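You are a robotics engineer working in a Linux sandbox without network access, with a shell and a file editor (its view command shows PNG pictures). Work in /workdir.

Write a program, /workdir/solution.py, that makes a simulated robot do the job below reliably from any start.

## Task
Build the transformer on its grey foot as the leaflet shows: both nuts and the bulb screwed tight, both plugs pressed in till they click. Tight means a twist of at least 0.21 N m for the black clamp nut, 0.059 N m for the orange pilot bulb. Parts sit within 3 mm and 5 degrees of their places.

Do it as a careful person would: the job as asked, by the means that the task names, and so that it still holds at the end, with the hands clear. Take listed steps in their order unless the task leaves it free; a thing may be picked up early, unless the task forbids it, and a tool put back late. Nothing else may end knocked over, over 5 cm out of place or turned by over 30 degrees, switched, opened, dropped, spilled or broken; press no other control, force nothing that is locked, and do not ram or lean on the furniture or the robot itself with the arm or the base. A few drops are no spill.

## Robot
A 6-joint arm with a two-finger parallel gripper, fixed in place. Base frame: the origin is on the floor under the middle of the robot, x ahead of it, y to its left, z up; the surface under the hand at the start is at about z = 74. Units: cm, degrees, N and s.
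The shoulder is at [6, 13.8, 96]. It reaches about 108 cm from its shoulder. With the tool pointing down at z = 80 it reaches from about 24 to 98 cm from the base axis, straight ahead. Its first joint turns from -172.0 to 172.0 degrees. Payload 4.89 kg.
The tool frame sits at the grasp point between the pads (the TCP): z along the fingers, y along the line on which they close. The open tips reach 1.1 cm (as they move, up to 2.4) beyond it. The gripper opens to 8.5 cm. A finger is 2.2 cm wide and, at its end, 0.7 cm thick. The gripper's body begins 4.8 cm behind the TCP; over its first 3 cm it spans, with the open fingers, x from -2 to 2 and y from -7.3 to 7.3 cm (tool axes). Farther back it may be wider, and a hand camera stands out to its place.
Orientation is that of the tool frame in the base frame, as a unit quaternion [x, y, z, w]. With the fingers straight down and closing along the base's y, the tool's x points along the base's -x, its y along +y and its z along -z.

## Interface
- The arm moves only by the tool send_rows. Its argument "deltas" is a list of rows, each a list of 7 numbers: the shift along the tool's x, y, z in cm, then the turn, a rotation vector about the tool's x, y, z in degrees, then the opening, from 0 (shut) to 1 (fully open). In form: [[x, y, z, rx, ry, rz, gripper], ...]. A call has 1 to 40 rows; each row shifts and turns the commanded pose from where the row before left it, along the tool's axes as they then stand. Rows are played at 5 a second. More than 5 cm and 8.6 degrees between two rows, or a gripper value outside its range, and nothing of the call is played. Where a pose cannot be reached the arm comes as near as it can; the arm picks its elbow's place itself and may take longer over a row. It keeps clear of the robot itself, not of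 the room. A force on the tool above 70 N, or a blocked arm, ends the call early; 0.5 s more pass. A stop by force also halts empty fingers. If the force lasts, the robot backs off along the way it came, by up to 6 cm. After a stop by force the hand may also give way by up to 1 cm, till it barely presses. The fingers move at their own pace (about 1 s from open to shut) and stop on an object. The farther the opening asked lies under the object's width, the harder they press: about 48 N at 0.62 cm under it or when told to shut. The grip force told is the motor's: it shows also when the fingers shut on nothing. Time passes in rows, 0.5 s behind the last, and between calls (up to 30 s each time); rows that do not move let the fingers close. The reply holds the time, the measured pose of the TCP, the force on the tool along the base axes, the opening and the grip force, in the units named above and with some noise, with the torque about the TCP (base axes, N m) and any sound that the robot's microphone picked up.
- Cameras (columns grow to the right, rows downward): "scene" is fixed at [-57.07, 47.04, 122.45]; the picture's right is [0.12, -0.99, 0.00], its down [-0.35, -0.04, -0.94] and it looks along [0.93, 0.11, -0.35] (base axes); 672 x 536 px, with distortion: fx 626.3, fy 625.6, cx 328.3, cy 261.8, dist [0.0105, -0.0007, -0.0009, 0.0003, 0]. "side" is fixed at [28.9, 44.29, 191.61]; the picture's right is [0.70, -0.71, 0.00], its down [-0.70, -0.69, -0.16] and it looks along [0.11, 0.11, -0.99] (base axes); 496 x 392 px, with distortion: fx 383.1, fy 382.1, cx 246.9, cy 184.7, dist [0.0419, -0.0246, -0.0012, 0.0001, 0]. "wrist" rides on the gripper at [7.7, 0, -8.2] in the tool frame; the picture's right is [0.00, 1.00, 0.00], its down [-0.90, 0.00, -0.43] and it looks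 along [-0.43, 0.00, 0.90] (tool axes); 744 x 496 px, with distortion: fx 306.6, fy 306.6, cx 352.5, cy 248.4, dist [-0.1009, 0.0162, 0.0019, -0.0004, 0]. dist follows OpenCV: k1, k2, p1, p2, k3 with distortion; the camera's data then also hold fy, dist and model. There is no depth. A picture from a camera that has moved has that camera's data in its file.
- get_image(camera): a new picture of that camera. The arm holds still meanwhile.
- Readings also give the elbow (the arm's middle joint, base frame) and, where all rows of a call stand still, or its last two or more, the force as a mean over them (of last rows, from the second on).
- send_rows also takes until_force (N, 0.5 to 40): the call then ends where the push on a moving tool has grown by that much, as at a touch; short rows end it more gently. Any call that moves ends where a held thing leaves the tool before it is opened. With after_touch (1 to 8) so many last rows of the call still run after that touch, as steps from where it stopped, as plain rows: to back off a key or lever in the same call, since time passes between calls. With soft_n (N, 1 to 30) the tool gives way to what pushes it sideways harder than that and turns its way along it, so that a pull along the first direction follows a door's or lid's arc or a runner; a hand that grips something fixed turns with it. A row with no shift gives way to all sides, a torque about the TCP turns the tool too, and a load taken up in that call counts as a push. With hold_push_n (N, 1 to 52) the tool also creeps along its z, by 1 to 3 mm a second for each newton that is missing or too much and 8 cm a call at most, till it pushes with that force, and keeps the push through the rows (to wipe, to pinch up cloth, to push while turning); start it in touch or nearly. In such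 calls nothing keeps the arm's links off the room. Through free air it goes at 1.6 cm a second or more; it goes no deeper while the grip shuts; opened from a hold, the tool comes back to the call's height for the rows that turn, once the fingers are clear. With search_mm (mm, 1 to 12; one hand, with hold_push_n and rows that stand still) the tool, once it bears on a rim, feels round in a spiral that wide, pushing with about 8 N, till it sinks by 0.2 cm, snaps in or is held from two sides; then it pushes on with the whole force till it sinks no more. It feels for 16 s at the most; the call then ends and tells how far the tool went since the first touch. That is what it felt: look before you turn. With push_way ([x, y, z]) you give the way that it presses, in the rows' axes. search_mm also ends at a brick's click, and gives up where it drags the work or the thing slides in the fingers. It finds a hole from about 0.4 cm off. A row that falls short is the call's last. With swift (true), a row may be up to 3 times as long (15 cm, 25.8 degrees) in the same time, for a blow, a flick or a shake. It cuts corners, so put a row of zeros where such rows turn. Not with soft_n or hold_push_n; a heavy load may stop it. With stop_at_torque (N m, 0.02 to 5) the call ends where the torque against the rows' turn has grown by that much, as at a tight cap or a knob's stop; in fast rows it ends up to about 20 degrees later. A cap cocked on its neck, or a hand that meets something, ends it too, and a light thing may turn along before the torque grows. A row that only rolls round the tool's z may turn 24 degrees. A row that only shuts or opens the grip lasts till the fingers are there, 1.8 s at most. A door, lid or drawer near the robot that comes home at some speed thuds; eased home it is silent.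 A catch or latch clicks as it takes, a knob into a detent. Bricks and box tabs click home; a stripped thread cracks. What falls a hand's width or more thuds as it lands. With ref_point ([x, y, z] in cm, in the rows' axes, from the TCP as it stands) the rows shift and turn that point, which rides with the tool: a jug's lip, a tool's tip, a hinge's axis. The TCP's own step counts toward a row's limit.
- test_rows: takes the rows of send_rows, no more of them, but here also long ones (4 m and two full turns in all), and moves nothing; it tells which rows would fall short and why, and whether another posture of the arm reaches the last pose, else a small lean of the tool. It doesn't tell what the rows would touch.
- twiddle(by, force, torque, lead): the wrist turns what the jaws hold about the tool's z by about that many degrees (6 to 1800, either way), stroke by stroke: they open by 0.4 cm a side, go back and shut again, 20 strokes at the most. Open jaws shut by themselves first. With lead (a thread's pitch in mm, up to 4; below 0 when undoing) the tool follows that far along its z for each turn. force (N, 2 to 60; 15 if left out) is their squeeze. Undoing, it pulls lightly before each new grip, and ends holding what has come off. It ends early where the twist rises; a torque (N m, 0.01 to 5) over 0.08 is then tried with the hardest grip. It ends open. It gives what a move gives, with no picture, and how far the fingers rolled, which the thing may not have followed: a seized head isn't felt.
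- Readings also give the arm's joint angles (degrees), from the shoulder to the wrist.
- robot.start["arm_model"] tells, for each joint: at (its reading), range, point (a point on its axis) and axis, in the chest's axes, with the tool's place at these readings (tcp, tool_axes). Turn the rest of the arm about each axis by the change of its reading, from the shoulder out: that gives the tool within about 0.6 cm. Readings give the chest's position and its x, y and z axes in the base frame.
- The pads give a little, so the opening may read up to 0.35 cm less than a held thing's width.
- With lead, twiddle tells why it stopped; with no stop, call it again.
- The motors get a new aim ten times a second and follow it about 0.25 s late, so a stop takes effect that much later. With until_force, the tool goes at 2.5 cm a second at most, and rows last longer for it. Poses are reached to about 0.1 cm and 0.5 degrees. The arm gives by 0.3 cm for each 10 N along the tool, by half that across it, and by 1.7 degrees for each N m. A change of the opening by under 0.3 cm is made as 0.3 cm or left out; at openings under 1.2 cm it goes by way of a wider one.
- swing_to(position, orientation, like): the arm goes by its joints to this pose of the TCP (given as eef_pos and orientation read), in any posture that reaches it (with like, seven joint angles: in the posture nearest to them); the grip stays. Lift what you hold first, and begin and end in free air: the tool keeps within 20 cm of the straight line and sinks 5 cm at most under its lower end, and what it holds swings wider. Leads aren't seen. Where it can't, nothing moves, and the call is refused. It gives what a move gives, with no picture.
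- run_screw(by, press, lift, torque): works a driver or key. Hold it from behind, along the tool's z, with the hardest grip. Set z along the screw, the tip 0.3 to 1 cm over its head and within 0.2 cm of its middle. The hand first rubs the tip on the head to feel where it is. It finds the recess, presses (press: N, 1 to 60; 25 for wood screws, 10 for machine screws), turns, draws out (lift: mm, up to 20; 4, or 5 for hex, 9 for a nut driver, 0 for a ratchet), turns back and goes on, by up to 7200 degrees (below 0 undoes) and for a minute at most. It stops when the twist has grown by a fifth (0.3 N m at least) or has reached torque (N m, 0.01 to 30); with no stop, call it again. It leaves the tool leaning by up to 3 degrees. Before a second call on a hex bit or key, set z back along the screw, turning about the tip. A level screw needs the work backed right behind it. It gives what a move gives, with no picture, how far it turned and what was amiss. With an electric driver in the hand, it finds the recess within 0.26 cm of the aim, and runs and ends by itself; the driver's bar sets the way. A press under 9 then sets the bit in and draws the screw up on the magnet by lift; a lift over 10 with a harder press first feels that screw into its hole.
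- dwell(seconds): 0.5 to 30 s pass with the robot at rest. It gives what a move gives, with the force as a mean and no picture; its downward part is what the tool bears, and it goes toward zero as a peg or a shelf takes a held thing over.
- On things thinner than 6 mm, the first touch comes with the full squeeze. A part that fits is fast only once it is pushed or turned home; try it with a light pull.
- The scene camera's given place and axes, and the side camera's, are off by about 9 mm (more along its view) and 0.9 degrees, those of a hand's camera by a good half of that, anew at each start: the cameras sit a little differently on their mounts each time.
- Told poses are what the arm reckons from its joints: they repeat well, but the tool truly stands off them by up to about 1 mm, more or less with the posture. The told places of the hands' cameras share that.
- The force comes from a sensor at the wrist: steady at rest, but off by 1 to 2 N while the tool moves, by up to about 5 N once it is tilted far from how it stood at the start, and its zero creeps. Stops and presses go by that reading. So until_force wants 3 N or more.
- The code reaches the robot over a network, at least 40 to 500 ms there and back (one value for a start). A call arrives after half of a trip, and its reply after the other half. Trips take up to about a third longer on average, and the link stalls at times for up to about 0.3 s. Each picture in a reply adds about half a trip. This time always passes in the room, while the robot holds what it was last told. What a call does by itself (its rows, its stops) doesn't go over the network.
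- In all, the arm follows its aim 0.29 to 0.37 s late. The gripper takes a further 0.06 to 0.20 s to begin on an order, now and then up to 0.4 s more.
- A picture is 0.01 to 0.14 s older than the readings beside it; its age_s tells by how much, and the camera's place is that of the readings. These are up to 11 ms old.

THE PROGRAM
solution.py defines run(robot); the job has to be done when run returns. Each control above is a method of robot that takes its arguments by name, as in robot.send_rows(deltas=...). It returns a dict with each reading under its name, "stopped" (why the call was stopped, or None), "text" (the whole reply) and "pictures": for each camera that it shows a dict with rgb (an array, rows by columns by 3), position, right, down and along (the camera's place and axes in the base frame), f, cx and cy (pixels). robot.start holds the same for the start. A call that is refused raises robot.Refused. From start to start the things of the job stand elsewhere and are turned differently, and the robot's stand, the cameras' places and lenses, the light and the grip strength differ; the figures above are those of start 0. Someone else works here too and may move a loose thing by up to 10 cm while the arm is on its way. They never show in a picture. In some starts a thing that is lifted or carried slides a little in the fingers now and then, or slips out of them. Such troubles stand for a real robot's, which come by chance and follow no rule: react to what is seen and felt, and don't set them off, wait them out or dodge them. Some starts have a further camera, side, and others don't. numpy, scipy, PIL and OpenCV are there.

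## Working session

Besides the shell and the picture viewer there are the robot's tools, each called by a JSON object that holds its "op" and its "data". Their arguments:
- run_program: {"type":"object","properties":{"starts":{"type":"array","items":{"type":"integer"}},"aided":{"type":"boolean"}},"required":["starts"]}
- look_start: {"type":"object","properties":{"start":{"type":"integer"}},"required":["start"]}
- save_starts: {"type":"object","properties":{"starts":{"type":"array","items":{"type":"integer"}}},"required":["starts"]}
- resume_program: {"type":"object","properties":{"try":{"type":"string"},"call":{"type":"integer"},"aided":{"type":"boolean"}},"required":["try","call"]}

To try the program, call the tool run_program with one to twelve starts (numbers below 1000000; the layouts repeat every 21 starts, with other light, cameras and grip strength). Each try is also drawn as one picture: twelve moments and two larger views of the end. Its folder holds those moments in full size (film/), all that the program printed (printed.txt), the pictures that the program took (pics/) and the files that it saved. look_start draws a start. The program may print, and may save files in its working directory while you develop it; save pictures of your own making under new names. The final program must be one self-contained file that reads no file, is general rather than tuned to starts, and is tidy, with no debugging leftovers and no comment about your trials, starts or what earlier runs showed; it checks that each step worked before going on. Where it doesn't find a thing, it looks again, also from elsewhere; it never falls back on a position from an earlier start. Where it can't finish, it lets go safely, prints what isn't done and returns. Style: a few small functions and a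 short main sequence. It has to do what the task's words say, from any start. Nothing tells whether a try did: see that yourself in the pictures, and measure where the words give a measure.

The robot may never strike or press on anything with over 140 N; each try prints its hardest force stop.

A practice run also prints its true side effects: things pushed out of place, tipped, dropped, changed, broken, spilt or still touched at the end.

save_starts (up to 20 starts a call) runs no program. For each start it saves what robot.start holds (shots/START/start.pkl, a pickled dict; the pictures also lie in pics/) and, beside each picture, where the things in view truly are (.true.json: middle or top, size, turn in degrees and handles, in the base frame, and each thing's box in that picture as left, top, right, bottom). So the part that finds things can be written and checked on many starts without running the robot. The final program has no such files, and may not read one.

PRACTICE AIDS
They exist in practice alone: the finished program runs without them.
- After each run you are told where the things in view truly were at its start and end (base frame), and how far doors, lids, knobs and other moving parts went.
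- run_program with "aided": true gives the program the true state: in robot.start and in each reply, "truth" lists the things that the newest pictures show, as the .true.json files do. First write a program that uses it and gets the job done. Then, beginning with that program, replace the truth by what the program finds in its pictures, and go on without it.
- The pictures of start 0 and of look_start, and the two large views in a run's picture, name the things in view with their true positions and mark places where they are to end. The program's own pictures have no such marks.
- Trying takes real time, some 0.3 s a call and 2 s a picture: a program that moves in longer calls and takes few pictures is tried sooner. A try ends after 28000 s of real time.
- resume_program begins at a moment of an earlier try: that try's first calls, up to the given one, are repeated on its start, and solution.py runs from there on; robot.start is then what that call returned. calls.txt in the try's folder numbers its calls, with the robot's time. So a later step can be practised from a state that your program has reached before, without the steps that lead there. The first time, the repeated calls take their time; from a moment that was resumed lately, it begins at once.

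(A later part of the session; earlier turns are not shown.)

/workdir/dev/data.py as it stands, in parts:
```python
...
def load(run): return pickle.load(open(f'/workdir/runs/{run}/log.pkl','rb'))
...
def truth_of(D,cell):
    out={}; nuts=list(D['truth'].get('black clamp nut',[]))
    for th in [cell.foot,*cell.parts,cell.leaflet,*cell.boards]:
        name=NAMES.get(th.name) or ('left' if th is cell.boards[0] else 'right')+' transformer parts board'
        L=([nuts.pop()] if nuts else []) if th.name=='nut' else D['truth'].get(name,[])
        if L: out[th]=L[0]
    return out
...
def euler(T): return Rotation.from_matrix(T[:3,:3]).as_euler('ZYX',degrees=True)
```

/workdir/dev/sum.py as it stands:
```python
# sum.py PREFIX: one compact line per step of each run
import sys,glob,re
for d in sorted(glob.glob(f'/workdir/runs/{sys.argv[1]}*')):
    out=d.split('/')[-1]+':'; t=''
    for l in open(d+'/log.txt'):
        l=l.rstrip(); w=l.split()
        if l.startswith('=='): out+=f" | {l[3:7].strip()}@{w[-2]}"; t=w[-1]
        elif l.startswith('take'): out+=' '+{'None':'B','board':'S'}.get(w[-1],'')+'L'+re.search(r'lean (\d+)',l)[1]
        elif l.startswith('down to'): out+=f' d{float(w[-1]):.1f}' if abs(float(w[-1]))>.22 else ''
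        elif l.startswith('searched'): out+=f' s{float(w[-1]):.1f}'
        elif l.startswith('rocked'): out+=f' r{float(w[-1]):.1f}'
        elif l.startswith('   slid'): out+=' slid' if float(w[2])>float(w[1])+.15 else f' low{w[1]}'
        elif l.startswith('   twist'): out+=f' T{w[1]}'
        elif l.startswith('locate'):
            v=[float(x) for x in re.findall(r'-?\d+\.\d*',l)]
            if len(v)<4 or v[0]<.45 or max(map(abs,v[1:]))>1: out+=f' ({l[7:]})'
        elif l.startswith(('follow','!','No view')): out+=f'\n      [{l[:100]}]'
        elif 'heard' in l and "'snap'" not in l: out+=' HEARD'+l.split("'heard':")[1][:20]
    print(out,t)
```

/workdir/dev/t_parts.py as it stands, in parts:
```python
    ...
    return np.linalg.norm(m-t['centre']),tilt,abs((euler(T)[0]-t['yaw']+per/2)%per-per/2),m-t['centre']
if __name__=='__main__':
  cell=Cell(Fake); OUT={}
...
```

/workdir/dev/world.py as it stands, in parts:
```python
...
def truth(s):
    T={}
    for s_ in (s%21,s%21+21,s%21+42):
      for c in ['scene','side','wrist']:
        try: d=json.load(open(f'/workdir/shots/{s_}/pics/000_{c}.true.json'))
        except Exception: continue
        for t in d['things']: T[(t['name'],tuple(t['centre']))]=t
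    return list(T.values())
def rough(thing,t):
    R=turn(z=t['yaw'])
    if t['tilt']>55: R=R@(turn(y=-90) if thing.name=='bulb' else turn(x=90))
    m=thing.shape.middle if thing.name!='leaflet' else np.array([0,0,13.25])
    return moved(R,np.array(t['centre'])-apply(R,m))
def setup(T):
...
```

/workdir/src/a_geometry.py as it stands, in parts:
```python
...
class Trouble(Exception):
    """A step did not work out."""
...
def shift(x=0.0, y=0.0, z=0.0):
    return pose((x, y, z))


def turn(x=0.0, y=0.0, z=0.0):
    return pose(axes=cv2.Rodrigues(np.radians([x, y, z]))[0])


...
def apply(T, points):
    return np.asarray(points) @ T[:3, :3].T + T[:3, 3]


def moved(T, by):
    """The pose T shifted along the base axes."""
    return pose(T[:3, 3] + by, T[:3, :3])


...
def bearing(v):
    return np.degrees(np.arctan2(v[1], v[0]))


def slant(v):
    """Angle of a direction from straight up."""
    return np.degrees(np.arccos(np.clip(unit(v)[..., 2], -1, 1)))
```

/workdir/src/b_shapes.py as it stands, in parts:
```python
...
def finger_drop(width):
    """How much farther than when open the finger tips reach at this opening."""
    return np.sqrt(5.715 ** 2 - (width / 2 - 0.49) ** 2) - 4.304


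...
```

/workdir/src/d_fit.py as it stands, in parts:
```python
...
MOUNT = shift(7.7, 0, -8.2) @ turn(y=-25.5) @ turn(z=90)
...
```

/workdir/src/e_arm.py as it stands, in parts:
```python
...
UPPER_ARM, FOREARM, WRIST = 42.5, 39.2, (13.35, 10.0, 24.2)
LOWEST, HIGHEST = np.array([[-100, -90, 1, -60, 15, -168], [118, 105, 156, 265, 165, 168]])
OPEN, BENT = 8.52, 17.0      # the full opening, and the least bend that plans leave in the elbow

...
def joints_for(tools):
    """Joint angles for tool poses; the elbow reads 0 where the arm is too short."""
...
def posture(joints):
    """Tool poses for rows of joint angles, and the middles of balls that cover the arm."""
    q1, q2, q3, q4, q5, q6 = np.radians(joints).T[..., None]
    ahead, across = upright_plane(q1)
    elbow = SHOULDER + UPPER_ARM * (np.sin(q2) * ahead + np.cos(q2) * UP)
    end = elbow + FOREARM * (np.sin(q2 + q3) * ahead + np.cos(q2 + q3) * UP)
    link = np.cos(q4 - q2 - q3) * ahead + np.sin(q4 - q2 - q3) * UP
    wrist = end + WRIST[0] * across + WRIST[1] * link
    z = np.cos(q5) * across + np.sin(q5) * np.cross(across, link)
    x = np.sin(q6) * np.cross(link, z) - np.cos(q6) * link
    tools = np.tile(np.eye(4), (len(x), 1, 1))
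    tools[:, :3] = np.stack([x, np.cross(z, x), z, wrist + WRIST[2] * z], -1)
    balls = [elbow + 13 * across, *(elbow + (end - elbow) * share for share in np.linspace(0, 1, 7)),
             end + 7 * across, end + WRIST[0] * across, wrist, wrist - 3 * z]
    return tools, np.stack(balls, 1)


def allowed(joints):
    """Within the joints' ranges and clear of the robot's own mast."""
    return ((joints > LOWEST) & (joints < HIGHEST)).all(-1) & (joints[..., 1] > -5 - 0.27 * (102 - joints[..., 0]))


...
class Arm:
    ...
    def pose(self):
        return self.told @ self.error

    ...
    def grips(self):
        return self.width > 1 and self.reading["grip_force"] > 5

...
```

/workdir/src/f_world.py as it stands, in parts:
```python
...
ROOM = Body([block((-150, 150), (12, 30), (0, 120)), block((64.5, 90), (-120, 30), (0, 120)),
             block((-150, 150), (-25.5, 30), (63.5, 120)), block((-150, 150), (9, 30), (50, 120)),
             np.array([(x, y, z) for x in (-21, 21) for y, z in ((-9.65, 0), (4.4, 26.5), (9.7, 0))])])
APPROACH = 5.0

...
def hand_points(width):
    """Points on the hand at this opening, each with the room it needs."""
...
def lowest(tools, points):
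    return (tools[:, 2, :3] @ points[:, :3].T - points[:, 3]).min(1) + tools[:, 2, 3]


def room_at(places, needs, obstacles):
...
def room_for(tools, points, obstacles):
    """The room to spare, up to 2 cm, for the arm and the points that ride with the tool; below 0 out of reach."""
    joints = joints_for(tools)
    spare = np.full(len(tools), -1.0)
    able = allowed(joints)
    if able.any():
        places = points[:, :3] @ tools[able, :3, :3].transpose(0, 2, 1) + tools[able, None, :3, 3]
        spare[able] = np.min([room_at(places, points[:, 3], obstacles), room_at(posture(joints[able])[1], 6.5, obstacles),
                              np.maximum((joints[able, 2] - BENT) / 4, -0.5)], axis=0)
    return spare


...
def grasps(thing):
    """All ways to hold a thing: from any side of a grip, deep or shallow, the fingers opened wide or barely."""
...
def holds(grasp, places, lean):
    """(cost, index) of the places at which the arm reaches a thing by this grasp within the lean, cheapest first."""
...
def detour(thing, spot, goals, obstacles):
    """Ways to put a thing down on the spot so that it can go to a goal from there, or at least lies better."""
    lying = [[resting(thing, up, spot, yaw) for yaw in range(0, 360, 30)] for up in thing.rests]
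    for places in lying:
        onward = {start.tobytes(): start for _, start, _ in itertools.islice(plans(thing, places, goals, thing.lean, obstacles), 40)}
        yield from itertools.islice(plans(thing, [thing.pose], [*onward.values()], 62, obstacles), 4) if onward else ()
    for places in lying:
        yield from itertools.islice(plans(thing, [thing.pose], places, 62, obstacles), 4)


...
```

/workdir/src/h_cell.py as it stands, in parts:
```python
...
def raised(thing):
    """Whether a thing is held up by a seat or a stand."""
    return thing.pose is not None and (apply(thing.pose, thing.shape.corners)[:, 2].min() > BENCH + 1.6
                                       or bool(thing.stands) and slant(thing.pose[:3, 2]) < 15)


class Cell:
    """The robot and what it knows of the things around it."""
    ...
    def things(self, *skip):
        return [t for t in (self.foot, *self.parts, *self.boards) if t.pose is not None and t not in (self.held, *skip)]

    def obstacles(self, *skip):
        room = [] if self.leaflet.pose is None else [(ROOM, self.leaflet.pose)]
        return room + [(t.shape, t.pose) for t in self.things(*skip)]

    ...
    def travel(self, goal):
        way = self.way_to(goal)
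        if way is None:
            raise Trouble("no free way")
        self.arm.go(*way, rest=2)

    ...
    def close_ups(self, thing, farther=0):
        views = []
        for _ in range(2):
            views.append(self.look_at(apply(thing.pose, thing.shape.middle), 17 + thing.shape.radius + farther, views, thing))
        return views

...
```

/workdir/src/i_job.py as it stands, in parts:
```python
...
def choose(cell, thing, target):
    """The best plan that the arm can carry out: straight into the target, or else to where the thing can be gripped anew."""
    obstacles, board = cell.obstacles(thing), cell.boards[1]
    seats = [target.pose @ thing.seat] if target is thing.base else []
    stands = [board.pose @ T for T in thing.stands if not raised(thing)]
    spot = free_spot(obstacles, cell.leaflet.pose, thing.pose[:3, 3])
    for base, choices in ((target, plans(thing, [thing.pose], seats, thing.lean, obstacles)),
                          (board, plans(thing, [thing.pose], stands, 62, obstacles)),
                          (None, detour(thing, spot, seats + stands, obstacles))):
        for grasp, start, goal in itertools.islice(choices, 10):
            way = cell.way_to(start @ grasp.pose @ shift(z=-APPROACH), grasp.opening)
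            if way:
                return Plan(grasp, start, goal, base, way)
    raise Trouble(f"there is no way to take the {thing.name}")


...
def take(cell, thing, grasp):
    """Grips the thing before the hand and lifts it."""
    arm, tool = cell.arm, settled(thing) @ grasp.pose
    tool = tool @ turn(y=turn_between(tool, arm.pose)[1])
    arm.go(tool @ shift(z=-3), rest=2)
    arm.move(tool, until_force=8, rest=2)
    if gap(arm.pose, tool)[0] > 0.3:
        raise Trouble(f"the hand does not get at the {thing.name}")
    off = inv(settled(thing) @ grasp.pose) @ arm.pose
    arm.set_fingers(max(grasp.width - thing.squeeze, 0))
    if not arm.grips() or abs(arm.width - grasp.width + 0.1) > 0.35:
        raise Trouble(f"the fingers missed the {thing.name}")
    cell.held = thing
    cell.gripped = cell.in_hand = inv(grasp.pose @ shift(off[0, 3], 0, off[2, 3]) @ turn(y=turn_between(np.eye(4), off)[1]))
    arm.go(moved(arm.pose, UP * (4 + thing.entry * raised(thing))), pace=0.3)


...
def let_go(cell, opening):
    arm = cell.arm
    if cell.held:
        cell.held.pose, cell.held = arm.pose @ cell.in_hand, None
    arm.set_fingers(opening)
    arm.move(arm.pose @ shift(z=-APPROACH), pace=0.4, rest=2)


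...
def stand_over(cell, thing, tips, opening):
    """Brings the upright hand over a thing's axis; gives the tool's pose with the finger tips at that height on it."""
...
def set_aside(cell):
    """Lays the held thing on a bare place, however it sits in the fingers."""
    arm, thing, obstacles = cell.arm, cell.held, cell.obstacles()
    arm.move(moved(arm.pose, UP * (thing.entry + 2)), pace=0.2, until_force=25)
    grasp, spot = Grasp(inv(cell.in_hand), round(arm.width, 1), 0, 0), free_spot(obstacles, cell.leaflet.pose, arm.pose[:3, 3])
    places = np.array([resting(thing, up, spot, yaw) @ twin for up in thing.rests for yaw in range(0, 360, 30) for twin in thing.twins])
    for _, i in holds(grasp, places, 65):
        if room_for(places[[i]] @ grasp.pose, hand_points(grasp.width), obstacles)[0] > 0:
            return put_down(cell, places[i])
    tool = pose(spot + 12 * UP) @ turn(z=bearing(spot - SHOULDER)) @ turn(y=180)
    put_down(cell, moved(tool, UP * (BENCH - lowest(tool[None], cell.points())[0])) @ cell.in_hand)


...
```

{"op": "run_program", "data": {"starts": [0,2,3]}}

```text
start 0: the program ran to its end; ended at 466 s after 205 calls; force stops 0; side effects: trafo saddle is still touched; picture: runs/021_start0/film.png
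truly, at the start (base frame, cm): transformer foot middle [42.7, 56.8, 81.3], turned -53.0 degrees; iron core middle [23.5, 50.5, 77.9], turned 16.0 degrees; blue coil middle [19.1, 61.0, 77.5], turned -131.0 degrees; red coil middle [80.1, 37.7, 77.3], turned 42.0 degrees; iron yoke middle [9.8, 85.1, 75.9], turned -60.0 degrees; rubber saddle middle [36.9, 89.8, 74.7], turned -58.0 degrees; clamp bar middle [25.1, 86.7, 76.2], turned -33.0 degrees; black clamp nut middle [83.5, 24.4, 74.8], turned 83.0 degrees; black clamp nut middle [76.1, 48.0, 74.8], turned -61.0 degrees; yellow link plug middle [29.6, 46.0, 74.9], turned 73.0 degrees; white bulb holder middle [60.7, 51.5, 74.9], turned -153.0 degrees; orange pilot bulb middle [63.7, 15.1, 75.8], turned -14.0 degrees; right transformer parts board middle [64.4, 27.1, 75.2], turned -32.0 degrees
truly, at the end (base frame, cm): transformer foot middle [42.7, 56.8, 81.3], turned -53.0 degrees; iron core middle [43.5, 57.5, 79.7], turned 127.0 degrees; blue coil middle [39.8, 59.2, 80.4], turned -53.0 degrees; red coil middle [44.0, 53.6, 80.4], turned -54.0 degrees; iron yoke middle [43.6, 57.4, 84.6], turned -54.0 degrees; rubber saddle middle [36.9, 89.7, 81.4], turned -59.0 degrees; clamp bar middle [25.1, 86.7, 76.2], turned -33.0 degrees; black clamp nut middle [83.5, 24.4, 74.8], turned 83.0 degrees; black clamp nut middle [76.1, 48.0, 74.8], turned -61.0 degrees; yellow link plug middle [29.6, 46.0, 74.9], turned 73.0 degrees; white bulb holder middle [60.7, 51.5, 74.9], turned -153.0 degrees; orange pilot bulb middle [66.7, 17.9, 77.7], turned -154.0 degrees; left transformer parts board middle [18.6, 76.6, 74.8], turned -33.0 degrees; transformer leaflet middle [60.4, 71.6, 87.3], turned -44.0 degrees
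! Trouble: the arm stopped on its way: stopped in row 7: the held thing left the tool; the commanded pose is now the measured one.
! Trouble: no place to look from.
! Trouble: no free way.
! Trouble('no free way')

start 2: the program ran to its end; ended at 548 s after 263 calls; force stops 0; side effects: none; picture: runs/021_start2/film.png
truly, at the start (base frame, cm): transformer foot middle [73.4, 28.5, 81.3], turned -32.0 degrees; iron core middle [46.7, 33.3, 78.8], turned 41.0 degrees; blue coil middle [51.3, 16.9, 76.6], turned 155.0 degrees; red coil middle [86.3, -14.3, 77.3], turned -161.0 degrees; iron yoke middle [63.2, 41.5, 75.0], turned -158.0 degrees; rubber saddle middle [28.4, 55.2, 74.7], turned -26.0 degrees; clamp bar middle [53.1, 55.5, 76.2], turned -44.0 degrees; black clamp nut middle [63.8, 15.5, 74.8], turned -157.0 degrees; black clamp nut middle [109.2, 25.4, 74.8], turned -169.0 degrees; yellow link plug middle [64.2, 0.7, 74.9], turned -108.0 degrees; white bulb holder middle [82.8, 2.2, 75.1], turned 66.0 degrees; orange pilot bulb middle [87.2, -4.6, 75.8], turned 36.0 degrees; left transformer parts board middle [44.7, 46.9, 74.8], turned -44.0 degrees
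truly, at the end (base frame, cm): transformer foot middle [73.4, 28.5, 81.3], turned -32.0 degrees; iron core middle [73.9, 29.3, 79.7], turned -32.0 degrees; blue coil middle [69.9, 29.6, 80.4], turned -32.0 degrees; red coil middle [75.8, 25.9, 80.4], turned -33.0 degrees; iron yoke middle [74.0, 29.4, 84.6], turned 147.0 degrees; rubber saddle middle [73.9, 29.5, 85.5], turned -33.0 degrees; clamp bar middle [73.9, 29.4, 86.7], turned -32.0 degrees; black clamp nut middle [67.0, 33.7, 88.8], turned 167.0 degrees; black clamp nut middle [109.2, 25.4, 74.8], turned -169.0 degrees; yellow link plug middle [64.2, 0.7, 74.9], turned -108.0 degrees; white bulb holder middle [82.8, 2.2, 75.1], turned 66.0 degrees; orange pilot bulb middle [87.2, -4.6, 75.8], turned 36.0 degrees; right transformer parts board middle [98.0, -1.2, 75.2], turned -35.0 degrees; transformer leaflet middle [89.1, 42.5, 87.3], turned -45.0 degrees
! Trouble: there is no way to take the bulb.
! Trouble: there is no way to take the bulb.
! Trouble: there is no way to take the nut.
! Trouble: there is no way to take the nut.
! Trouble: there is no way to take the nut.
! Trouble('there is no way to take the nut')

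start 3: the program ran to its end; ended at 699 s after 323 calls; force stops 1, the hardest at 70 N; side effects: none; picture: runs/021_start3/film.png
truly, at the start (base frame, cm): transformer foot middle [37.0, 57.7, 81.3], turned 111.0 degrees; iron core middle [10.2, 42.6, 78.8], turned -21.0 degrees; blue coil middle [8.5, 83.0, 76.6], turned -48.0 degrees; red coil middle [57.5, 55.4, 77.5], turned -117.0 degrees; iron yoke middle [16.0, 66.5, 75.9], turned -78.0 degrees; rubber saddle middle [18.9, 58.4, 75.2], turned -69.0 degrees; clamp bar middle [3.1, 68.9, 76.2], turned 18.0 degrees; black clamp nut middle [65.0, 64.7, 75.7], turned 102.0 degrees; black clamp nut middle [83.0, 49.7, 75.7], turned -10.0 degrees; yellow link plug middle [60.5, 39.4, 75.0], turned 8.0 degrees; white bulb holder middle [74.8, 77.0, 74.9], turned 126.0 degrees; orange pilot bulb middle [76.3, 51.1, 75.8], turned -75.0 degrees; left transformer parts board middle [6.9, 57.5, 74.8], turned 18.0 degrees
truly, at the end (base frame, cm): transformer foot middle [37.0, 57.7, 81.3], turned 111.0 degrees; iron core middle [36.0, 57.3, 79.7], turned 111.0 degrees; blue coil middle [39.2, 54.7, 80.4], turned 111.0 degrees; red coil middle [36.7, 61.2, 80.4], turned 111.0 degrees; iron yoke middle [36.1, 57.3, 84.6], turned -69.0 degrees; rubber saddle middle [36.1, 57.3, 85.5], turned -69.0 degrees; clamp bar middle [36.0, 57.2, 86.7], turned 111.0 degrees; black clamp nut middle [39.0, 49.7, 88.8], turned -175.0 degrees; black clamp nut middle [33.0, 64.9, 88.8], turned 7.0 degrees; yellow link plug middle [42.0, 55.8, 79.8], turned -69.0 degrees; white bulb holder middle [74.8, 77.0, 74.9], turned 126.0 degrees; orange pilot bulb middle [57.8, 56.6, 75.8], turned -111.0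 degrees; right transformer parts board middle [69.5, 57.9, 75.2], turned 9.0 degrees; transformer leaflet middle [38.0, 83.1, 87.3], turned 0.0 degrees
! Trouble: there is no way to take the bulb.
! Trouble: there is no way to take the bulb.
! Trouble: there is no way to take the holder.
! Trouble: there is no way to take the holder.
! Trouble: there is no way to take the holder.
! Trouble('there is no way to take the holder')
```

```bash
cd /workdir; python dev/sum.py 021
```

```text
021_start0: | park@32 SL59 slid d0.5 s0.3 r0.3 | core@57 L0 slid | blue@79 L0 | red@101 L6 | yoke@123 L3 HEARD 'thud'}
      [! Trouble: the arm stopped on its way: stopped in row 7: the held thing left the tool; the commanded] (yoke 0.55 [-14.78   2.14  -1.41])
      [! Trouble: no place to look from.] L7 | sadd@193 BL9
      [! Trouble: no free way.]
      [! Trouble('no free way')] t=468
021_start2: | park@32
      [! Trouble: there is no way to take the bulb.]
      [! Trouble: there is no way to take the bulb.] | core@56 L0 | blue@78 L0 | red@100 L9 | yoke@122 L1 | sadd@144 L2 slid d0.6 | bar@172 L2 | nut@194 L1 d0.8 s0.1 | nut@217
      [! Trouble: there is no way to take the nut.]
      [! Trouble: there is no way to take the nut.]
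      [! Trouble: there is no way to take the nut.]
      [! Trouble('there is no way to take the nut')] t=537
021_start3: | park@32
      [! Trouble: there is no way to take the bulb.]
      [! Trouble: there is no way to take the bulb.] | core@56 L0 | blue@78 L0 | red@100 L0 | yoke@122 L1 | sadd@144 L19 | bar@166 L2 d0.6 s-0.0 | nut@189 L1 | nut@211 L8 | plug@233 L50 d0.2 | hold@265
      [! Trouble: there is no way to take the holder.]
      [! Trouble: there is no way to take the holder.]
      [! Trouble: there is no way to take the holder.]
      [! Trouble('there is no way to take the holder')] t=763
```

```bash
cd /workdir/dev; export OMP_NUM_THREADS=1; cat > t.py <<'EOF'
from world import *
for s in range(21):
    foot,parts,F=setup(truth(s)); print(s,'missing',[t.name for t in (foot,*parts,*F) if t.pose is None],end='; ')
EOF
python t.py; ls ../runs/021_start2/film | head -20
```

```text
0 missing ['leaflet']; 1 missing []; 2 missing ['leaflet', 'board']; 3 missing ['leaflet', 'board']; 4 missing ['leaflet', 'board', 'board']; 5 missing ['leaflet', 'board']; 6 missing ['leaflet', 'board']; 7 missing ['leaflet', 'board']; 8 missing ['leaflet', 'board']; 9 missing ['leaflet', 'board']; 10 missing ['leaflet', 'board', 'board']; 11 missing ['leaflet', 'board']; 12 missing ['leaflet', 'board', 'board']; 13 missing ['board']; 14 missing ['leaflet', 'board']; 15 missing ['leaflet', 'board']; 16 missing ['leaflet', 'board', 'board']; 17 missing ['board']; 18 missing ['board']; 19 missing ['leaflet', 'board']; 20 missing ['leaflet', 'board']; 00_0s.png
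01_22s.png
02_49s.png
03_115s.png
04_138s.png
05_191s.png
06_237s.png
07_283s.png
08_332s.png
09_391s.png
10_491s.png
11_548s.png
```

View /workdir/runs/021_start2/film.png

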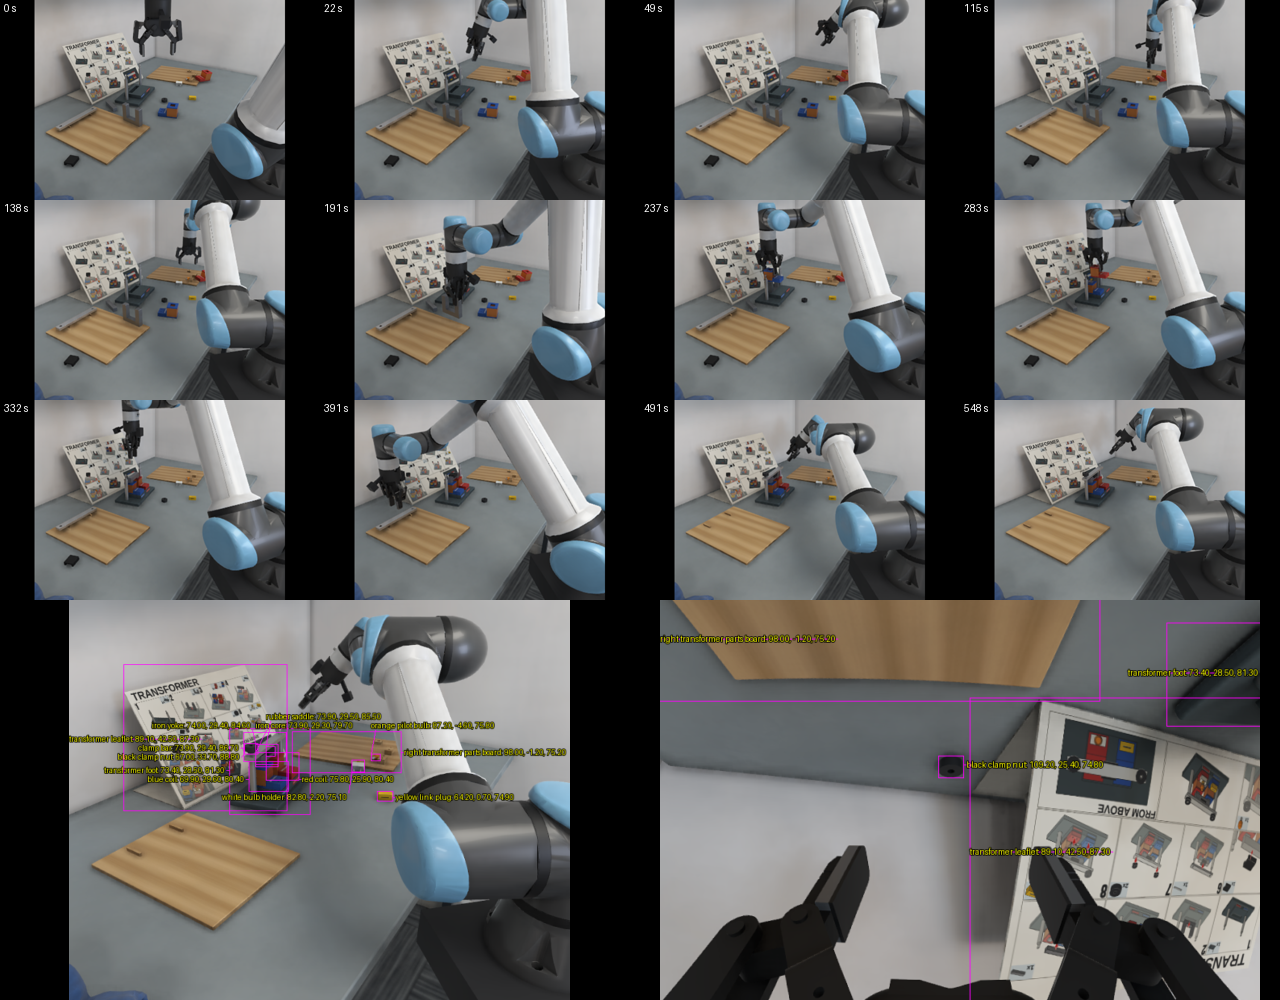

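```bash
cd /workdir/dev; export OMP_NUM_THREADS=1; cat > mkworlds.py <<'EOF'
# collects start poses (found by the program) per layout into worlds.pkl
from data import *
import glob,os
W=pickle.load(open('worlds.pkl','rb')) if os.path.exists('worlds.pkl') else {}
if not W:
  C=pickle.load(open('close.pkl','rb'))
  for run,o in C.items():
    D=load(run); cell=Cell(Fake); tr=truth_of(D,cell); P=[o['foot'],*o['parts']]
    for k,th in enumerate(cell.parts):
        if P[k+1] is None and th in tr: P[k+1]=rough(th,tr[th])
    P+=[rough(t,tr[t]) if t in tr else None for t in (cell.leaflet,*cell.boards)]
    W[int(run.split('start')[1])%21]=P
for d in sorted(glob.glob('/workdir/runs/0[2-9]*/log.pkl')):
    L=int(d.split('start')[1].split('/')[0])%21
    if ('seen',d) in W: continue
    W['seen',d]=1; S=pickle.load(open(d,'rb')).get('states')
    if S and min(S)<60 and all(p is not None for p,_ in S[min(S)]['poses']): W[L]=[p for p,_ in S[min(S)]['poses']]
pickle.dump(W,open('worlds.pkl','wb')); print({k:[i for i,p in enumerate(v) if p is None] for k,v in W.items() if isinstance(k,int)})
EOF
python mkworlds.py
cat > sim.py <<'EOF'
# sim.py LAYOUT.. : the whole job with a kinematic stub, to test planning
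from data import *
import i_job
from i_job import *
from types import SimpleNamespace as NS
class SimArm:
    def __init__(s): s.pose=pose((54.3,13.5,100.6))@turn(y=180); s.width=8.5
    def go(s,*poses,**k):
        for T in poses:
            q=joints_for(T)
            if not allowed(q) or q[2]<5: raise Trouble('out of reach %s'%q.round())
        s.pose=poses[-1]
    def move(s,*poses,**k):
        try: s.go(*poses); return True
        except Trouble: print('(short)',end=''); return False
    def set_fingers(s,w): s.width=w
def world(L):
    cell=Cell(Fake); cell.arm=SimArm(); cell.look=lambda:NS(eye=(cell.arm.pose@MOUNT)[:3,3])
    for t,p in zip((cell.foot,*cell.parts,cell.leaflet,*cell.boards),pickle.load(open('/workdir/dev/worlds.pkl','rb'))[L]): t.pose=p
    return cell
def simplace(cell,th,target):
    arm=cell.arm
    for _ in range(4):
        cell.close_ups(th); t=time.time(); p=choose(cell,th,target); g=p.grasp; t=time.time()-t
        print(f" {'' if p.base is th.base else 'S' if p.base else 'B'}{slant(-(p.start@g.pose)[:3,2]):.0f}/{slant(-(p.goal@g.pose)[:3,2]):.0f}"+(f"c{g.cost:.1f}" if g.cost>.6 else '')+(f"({t:.0f}s)" if t>4 else ''),end='')
        arm.width=g.opening; arm.go(*p.way); arm.go(p.start@g.pose); arm.width=g.width; th.pose=p.start; cell.held=th; cell.in_hand=inv(g.pose)
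        lift(cell); tool=p.goal@g.pose; cell.travel(moved(tool,UP*(th.entry+2 if p.base else 2.5))); arm.go(tool); let_go(cell,g.opening)
        if p.base is target: return
    raise Trouble('loop')
def simjob(L,stop=None):
    cell=world(L); print('L%d'%L,end='')
    for th,target in [(cell.parts[-1],cell.boards[1])]+[(p,p.base) for p in cell.parts]:
        if stop is not None and cell.parts.index(th)==stop and target is th.base: return cell
        print(' |'+(th.name[:4] if target is th.base else 'park'),end='')
        try:
            simplace(cell,th,target)
            if target is th.base:
                th.pose=th.base.pose@th.seat; cell.close_ups(th)
                if th.rise:
                    T=stand_over(cell,th,*((th.grips[0][0][2]-.45,th.grips[0][2]+1.2) if th.torque else (th.shape.corners[:,2].max(),0)))
                    r=min(room_for(np.array([T@turn(z=a)]),hand_points(round(cell.arm.width,1)),cell.obstacles(th))[0] for a in ([0] if not th.torque else [0]))
                    if r<0: print(' ROOM%.1f'%r,end='')
        except Trouble as e:
            print(' !!',e,end=''); cell.held=None; cell.arm.pose=pose((54.3,13.5,100.6))@turn(y=180)
        if target is th.base: th.pose=th.base.pose@th.seat; th.built=True
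    print(flush=True)
if __name__=='__main__':
    for L in map(int,sys.argv[1:]): simjob(L)
EOF
cd ..; python - <<'EOF'
s=open('src/i_job.py').read()
s=s.replace("""    arm.go(moved(arm.pose, UP * (4 + thing.entry * raised(thing))), pace=0.3)
""","""    lift(cell)


def lift(cell):
    arm, thing = cell.arm, cell.held
    arm.go(moved(arm.pose, UP * (2.5 + thing.entry * raised(thing))), pace=0.3)
""")
open('src/i_job.py','w').write(s)
s=open('src/e_arm.py').read()
s=s.replace("""    balls = [elbow + 13 * across, *(elbow + (end - elbow) * share for share in np.linspace(0, 1, 7)),
             end + 7 * across, end + WRIST[0] * across, wrist, wrist - 3 * z]
""","""    balls = [elbow + 13 * across, elbow, *(elbow + (end - elbow) * share for share in np.linspace(0.1, 1, 10)),
             *(end + step * across for step in (-2, 3, 7, 11)), *(wrist - step * link for step in (11, 7, 3, -1)), wrist - 2 * z]
""")
s=s.replace("OPEN, BENT","BALLS = np.array([7.5] * 2 + [4.8] * 19)\nOPEN, BENT")
open('src/e_arm.py','w').write(s)
s=open('src/f_world.py').read()
s=s.replace("posture(joints[able])[1], 6.5, obstacles","posture(joints[able])[1], BALLS, obstacles")
s=s.replace("APPROACH = 5.0","APPROACH, MOST_LEAN = 5.0, 68").replace(", 62)",", MOST_LEAN)").replace(", 62, obstacles",", MOST_LEAN, obstacles")
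open('src/f_world.py','w').write(s)
s=open('src/i_job.py').read()
s=s.replace("stands, 62, obstacles","stands, MOST_LEAN, obstacles").replace("places, 65)","places, MOST_LEAN)")
open('src/i_job.py','w').write(s)
EOF
cd dev; (python sim.py 0 1 2 3 5 > /tmp/a.txt 2>&1 &  python sim.py 9 11 13 16 17 18 > /tmp/b.txt 2>&1; wait); cat /tmp/a.txt /tmp/b.txt
```

```text
{1: [], 17: [], 3: [], 5: [], 9: [], 11: [], 13: [], 16: [], 18: [], 0: [], 2: []}
L0 |park S53/37c2.4(15s) |core 0/0 |blue 0/0 |red  6/7 |yoke 2/0 |sadd B16/15c1.4 0/0 |bar 3/0 |nut 1/0 |nut 0/0 |plug 46/45c1.5 |hold B1/0(7s) 45/45c1.5 |bulb 0/0
L1 |park S44/45c1.5(8s) |core 0/0 |blue 0/0 |red  12/0 |yoke 0/0 |sadd 1/0 |bar 3/0 |nut 1/0 |nut 1/0 |plug S46/45c4.0 8/7 |hold S40/53c3.0(5s) 0/0 |bulb 0/0
L2 |park !! there is no way to take the bulb |core 0/0 |blue 1/0 |red  9/0 |yoke 0/0 |sadd 6/0 |bar 18/0 |nut 0/0 |nut !! there is no way to take the nut |plug 45/45c3.0 |hold 27/45c3.0 |bulb !! there is no way to take the bulb
L3 |park !! there is no way to take the bulb |core 0/0 |blue 0/0 |red  0/0 |yoke 0/0 |sadd 19/0c1.5 |bar 2/0 |nut 1/0 |nut 7/8 |plug 51/45c1.5 |hold !! there is no way to take the holder |bulb !! there is no way to take the bulb
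L5 |park B2/0(5s) S60/30c0.7 |core 0/0 |blue 0/0 |red  1/0 |yoke 9/0 |sadd B4/15c1.4 0/0 |bar 4/0 |nut 1/0 |nut 1/0 |plug B1/0(5s) S45/45c1.5 7/7 |hold S46/45c1.5 0/0 |bulb 0/0
L9 |park B3/0(5s) S45/45c1.5 |core 0/0 |blue 0/0 |red  0/0 |yoke 2/0 |sadd 18/0c1.5 |bar 3/0 |nut 21/15c1.5 |nut 1/0 |plug B3/0(11s) 45/45c1.5 |hold 38/53c3.0 |bulb 0/0
L11 |park !! there is no way to take the bulb |core 0/0 |blue 8/7 |red  0/0 |yoke 1/0 |sadd 21/0c1.5 |bar 5/0 |nut 3/0 |nut 1/0 |plug 61/30c1.5 |hold 45/45c1.5 |bulb !! there is no way to take the bulb
L13 |park S57/30c1.4(5s) |core 22/22 |blue 1/0 |red  1/0 |yoke 3/0c1.5 |sadd 21/0c1.5 |bar 1/0 |nut 1/0 |nut 2/0 |plug 67/23c1.4 |hold B0/0(4s) 45/45c1.5 |bulb 0/0
L16 |park S51/38c1.4 |core 0/0 |blue 0/0 |red  B38/38(5s) 0/0 |yoke 1/0 |sadd 2/0 |bar 1/0 |nut 38/38c0.7 |nut 12/7 |plug 53/38c1.5 |hold B15/0(5s) 45/45c1.5 |bulb 8/8
L17 |park S36/52c1.5(6s) |core B37/52c1.0 0/0 |blue B7/8(7s) 0/0 |red  0/0 |yoke 7/0 |sadd 2/0 |bar 3/0 |nut B33/45c1.4 0/0 |nut !! there is no way to take the nut |plug 45/45c1.5 |hold B1/0(7s) 45/45c1.5 |bulb 0/0
L18 |park S52/38c1.4(5s) |core 0/0 |blue B23/23 0/0 |red  8/0 |yoke 22/0c1.5 |sadd 3/0 |bar 0/0 |nut 1/0 |nut 1/0 |plug 53/37c3.0 |hold B1/0c3.0(9s) 45/45c1.5 |bulb 0/0
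```

```bash
cd /workdir/dev; export OMP_NUM_THREADS=1; cat > why2.py <<'EOF'
from sim import *
import collections
def diag(L,k):
    cell=world(L)
    if k<10:
        for p in cell.parts[:k]: p.pose=p.base.pose@p.seat
    th=cell.parts[k]; obs=cell.obstacles(th); names=['room']+[t.name for t in cell.things(th)]
    m=apply(th.pose,th.shape.middle)
    print('L',L,th.name,m,'r %.1f'%np.linalg.norm(m[:2]-SHOULDER[:2]),'bearing %.0f'%bearing(m-SHOULDER),'z axis',th.pose[:3,2],'in leaflet',apply(inv(cell.leaflet.pose),m),'in board',apply(inv(cell.boards[1].pose),m))
    def culprit(tools,pts):
        q=joints_for(tools)
        if not allowed(q).all() or q[:,2].min()<BENT: return 'reach'
        r=[room_for(tools,pts,[o]).min() for o in obs]; b=room_for(tools,pts,[]).min()
        return 'ok' if min(r)>=0 else 'bench' if b<0 else names[np.argmin(r)]
    A=np.array([th.pose@t for t in th.twins]); cnt=collections.defaultdict(collections.Counter); best=0
    for g in grasps(th):
        tools=A@g.pose; q=joints_for(tools); ok=(slant(-tools[:,:3,2])<75)&(lowest(tools,hand_points(g.width))>BENCH)&allowed(q)
        if ok.any(): best=max(best,q[ok,2].max())
        for c,i in holds(g,A,MOST_LEAN):
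            tool=A[i]@g.pose; cnt[int(slant(-tool[:3,2])//15*15)][culprit(np.array([tool@shift(z=-k) for k in (0,2,5)]),hand_points(g.opening))]+=1
    print('   best q3 %.0f'%best,{a:dict(c) for a,c in sorted(cnt.items())})
if __name__=='__main__':
    for a in sys.argv[1:]: diag(*map(int,a.split(':')))
EOF
python why2.py 2:10 2:7 3:10 3:9 17:7 11:10
```

```text
L 2 bulb [86.97 -4.53 75.64] r 81.1 bearing -3 z axis [ 0.6  -0.8   0.03] in leaflet [ 32.33 -36.46   1.64] in board [-6.91 -8.95  1.77]
   best q3 97 {0: {'board': 312, 'bench': 8}, 15: {'board': 836, 'bench': 68, 'reach': 112}, 30: {'board': 448, 'bench': 236, 'reach': 56}, 45: {'board': 164, 'bench': 256, 'reach': 28}, 60: {'bench': 34, 'reach': 4, 'board': 36, 'nut': 12, 'foot': 2}}
L 2 nut [109.5   25.33  74.71] r 106.6 bearing 14 z axis [ 0.41  0.15 -0.9 ] in leaflet [27.3   0.6   0.71] in board [-5.99 28.44  0.8 ]
   best q3 20 {45: {'room': 4}}
L 3 bulb [76.33 51.08 75.83] r 86.9 bearing 36 z axis [-0.94  0.35 -0.  ] in leaflet [ 38.35 -32.14   1.66] in board [ 5.74 -7.76  1.81]
   best q3 87 {0: {'board': 320, 'reach': 56}, 15: {'board': 648, 'bench': 24, 'reach': 40}, 30: {'reach': 24, 'board': 540, 'bench': 272, 'red coil': 76}, 45: {'reach': 52, 'bench': 328, 'board': 130, 'red coil': 114}, 60: {'bench': 54, 'board': 2, 'red coil': 50, 'foot': 18}}
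L 3 holder [74.81 76.93 74.99] r 103.2 bearing 48 z axis [ 0.81  0.58 -0.03] in leaflet [36.86 -6.28  0.88] in board [ 8.26 18.02  1.05]
   best q3 36 {30: {'board': 32}}
L 17 nut [66.28 84.53 74.83] r 103.8 bearing 55 z axis [ 0.   -0.01  1.  ] in leaflet [28.28  1.43  0.78] in board [-0.55 31.02  0.88]
   best q3 38 {30: {'room': 72}, 45: {'room': 68}, 60: {'room': 10, 'board': 2}}
L 11 bulb [89.22 77.14 75.02] r 113.5 bearing 43 z axis [ 0.97 -0.25  0.01] in leaflet [51.22 -5.96  0.97] in board [24.09 14.14  1.07]
   best q3 0 {}
```

```bash
cd /workdir/dev; export OMP_NUM_THREADS=1; cat > t.py <<'EOF'
from sim import *
TRUE={2:((89.1,42.5),-45),3:((38.0,83.1),0),0:((60.4,71.6),-44),1:((88.1,-8),-90)}
for L,(p,y) in TRUE.items():
    c=world(L); T=pose((*p,74))@turn(z=y); d=inv(T)@c.leaflet.pose; print('leaflet err',L,d[:3,3],euler(d))
def best(L,k,centre,mode):
    cell=world(L)
    if L in TRUE: cell.leaflet.pose=pose((*TRUE[L][0],74))@turn(z=TRUE[L][1])
    for p in cell.parts[:k]: p.pose=p.base.pose@p.seat
    th=cell.parts[k]; obs=cell.obstacles(th); c=np.array(centre); b=bearing(c-SHOULDER); out=[]
    w=4.0 if mode=='grip' else 0; pts=hand_points(w); tip=1.1+.94*finger_drop(3 if w else 0)
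    P=list(itertools.product(range(-50,51,5),range(25,71,3),(0,180,12,-12) if w else range(0,360,15)))
    T=np.array([pose(c+(0 if w else UP*.8))@turn(z=b+way)@turn(y=180-lean)@turn(z=roll)@shift(z=-tip) for way,lean,roll in P])
    need=BENCH+(.02 if w else 1.5); T[:,2,3]+=np.maximum(need-lowest(T,pts),0)
    q=joints_for(T); ok=allowed(q)
    r=np.full(len(T),-9.); places=pts[:,:3]@T[ok,:3,:3].transpose(0,2,1)+T[ok,None,:3,3]
    r[ok]=np.minimum(room_at(places+UP*3*0,pts[:,3]-9*(pts[:,3]<.2),obs),room_at(posture(q[ok])[1],BALLS,obs))
    for lim in (5,10,14,17,22):
        s=np.where(q[:,2]>lim,r,-9); i=s.argmax(); out.append(f'q3>{lim}: {s[i]:.1f} {P[i]}')
    print(L,mode,' | '.join(out))
for mode in('grip','drag'):
    best(2,7,(109.2,25.4,74.8),mode); best(17,7,(66.3,84.5,74.8),mode); best(3,9,(74.8,77,74.9),mode)
EOF
python t.py
```

```text
leaflet err 2 [-0.74  1.57 -0.  ] [ 0.24 -0.    0.  ]
leaflet err 3 [-0.05  0.09  0.13] [ 0.03  0.05 -0.14]
leaflet err 0 [0.04 0.38 0.07] [-0.67 -0.23 -0.  ]
leaflet err 1 [-0.08  0.12  0.14] [-0.12 -0.14 -0.23]
2 grip q3>5: -0.8 (35, 55, -12) | q3>10: -0.8 (30, 67, -12) | q3>14: -0.8 (30, 67, -12) | q3>17: -0.8 (30, 64, -12) | q3>22: -1.4 (25, 64, -12)
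17 grip q3>5: 1.5 (45, 52, 180) | q3>10: 1.5 (45, 52, 180) | q3>14: 0.8 (40, 55, 180) | q3>17: 0.8 (40, 55, 180) | q3>22: 0.8 (40, 55, 180)
3 grip q3>5: 2.0 (-30, 34, -12) | q3>10: 2.0 (-30, 34, -12) | q3>14: 2.0 (-25, 34, -12) | q3>17: 2.0 (-25, 34, -12) | q3>22: 2.0 (-5, 31, 0)
2 drag q3>5: 1.0 (35, 55, 60) | q3>10: 0.4 (30, 49, 60) | q3>14: 0.4 (30, 55, 240) | q3>17: 0.4 (30, 55, 240) | q3>22: 0.0 (25, 61, 285)
17 drag q3>5: 2.0 (45, 46, 45) | q3>10: 2.0 (45, 49, 60) | q3>14: 2.0 (45, 52, 60) | q3>17: 2.0 (40, 46, 45) | q3>22: 1.8 (40, 52, 45)
3 drag q3>5: 2.0 (-35, 37, 75) | q3>10: 2.0 (-35, 37, 75) | q3>14: 2.0 (-35, 40, 90) | q3>17: 2.0 (-35, 40, 90) | q3>22: 2.0 (-30, 40, 90)
```

```bash
cd /workdir && wc -l src/* dev/*.py && cat src/a_geometry.py src/b_shapes.py src/c_parts.py
```

```text
      0 src/__pycache__
     87 src/a_geometry.py
    152 src/b_shapes.py
     98 src/c_parts.py
    122 src/d_fit.py
    118 src/e_arm.py
    209 src/f_world.py
    225 src/g_find.py
    183 src/h_cell.py
    313 src/i_job.py
     16 dev/b_board.py
     13 dev/b_foot.py
     40 dev/b_parts.py
     31 dev/bundle.py
      9 dev/calib.py
     18 dev/cfg.py
     46 dev/collect.py
     29 dev/colours.py
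     22 dev/d_fit.py
     30 dev/data.py
     20 dev/devrun.py
     19 dev/dims.py
     27 dev/kin.py
     35 dev/logged.py
     10 dev/look.py
      8 dev/m1.py
     19 dev/m2.py
     19 dev/m3.py
     27 dev/m4.py
     19 dev/m5.py
     12 dev/m6.py
     14 dev/m7.py
     73 dev/measure.py
     18 dev/mkworlds.py
     23 dev/plantest.py
     11 dev/replay.py
     16 dev/show.py
     10 dev/show2.py
      8 dev/show_close.py
      9 dev/show_found.py
     48 dev/sim.py
     44 dev/simple.py
     19 dev/sum.py
     21 dev/t.py
      5 dev/t1.py
     11 dev/t_big.py
      8 dev/t_cal.py
     21 dev/t_close.py
     15 dev/t_held.py
     31 dev/t_parts.py
     15 dev/t_votes.py
     12 dev/t_wall.py
     34 dev/why.py
     23 dev/why2.py
     25 dev/world.py
   2490 totalwc: src/__pycache__: Is a directory
```

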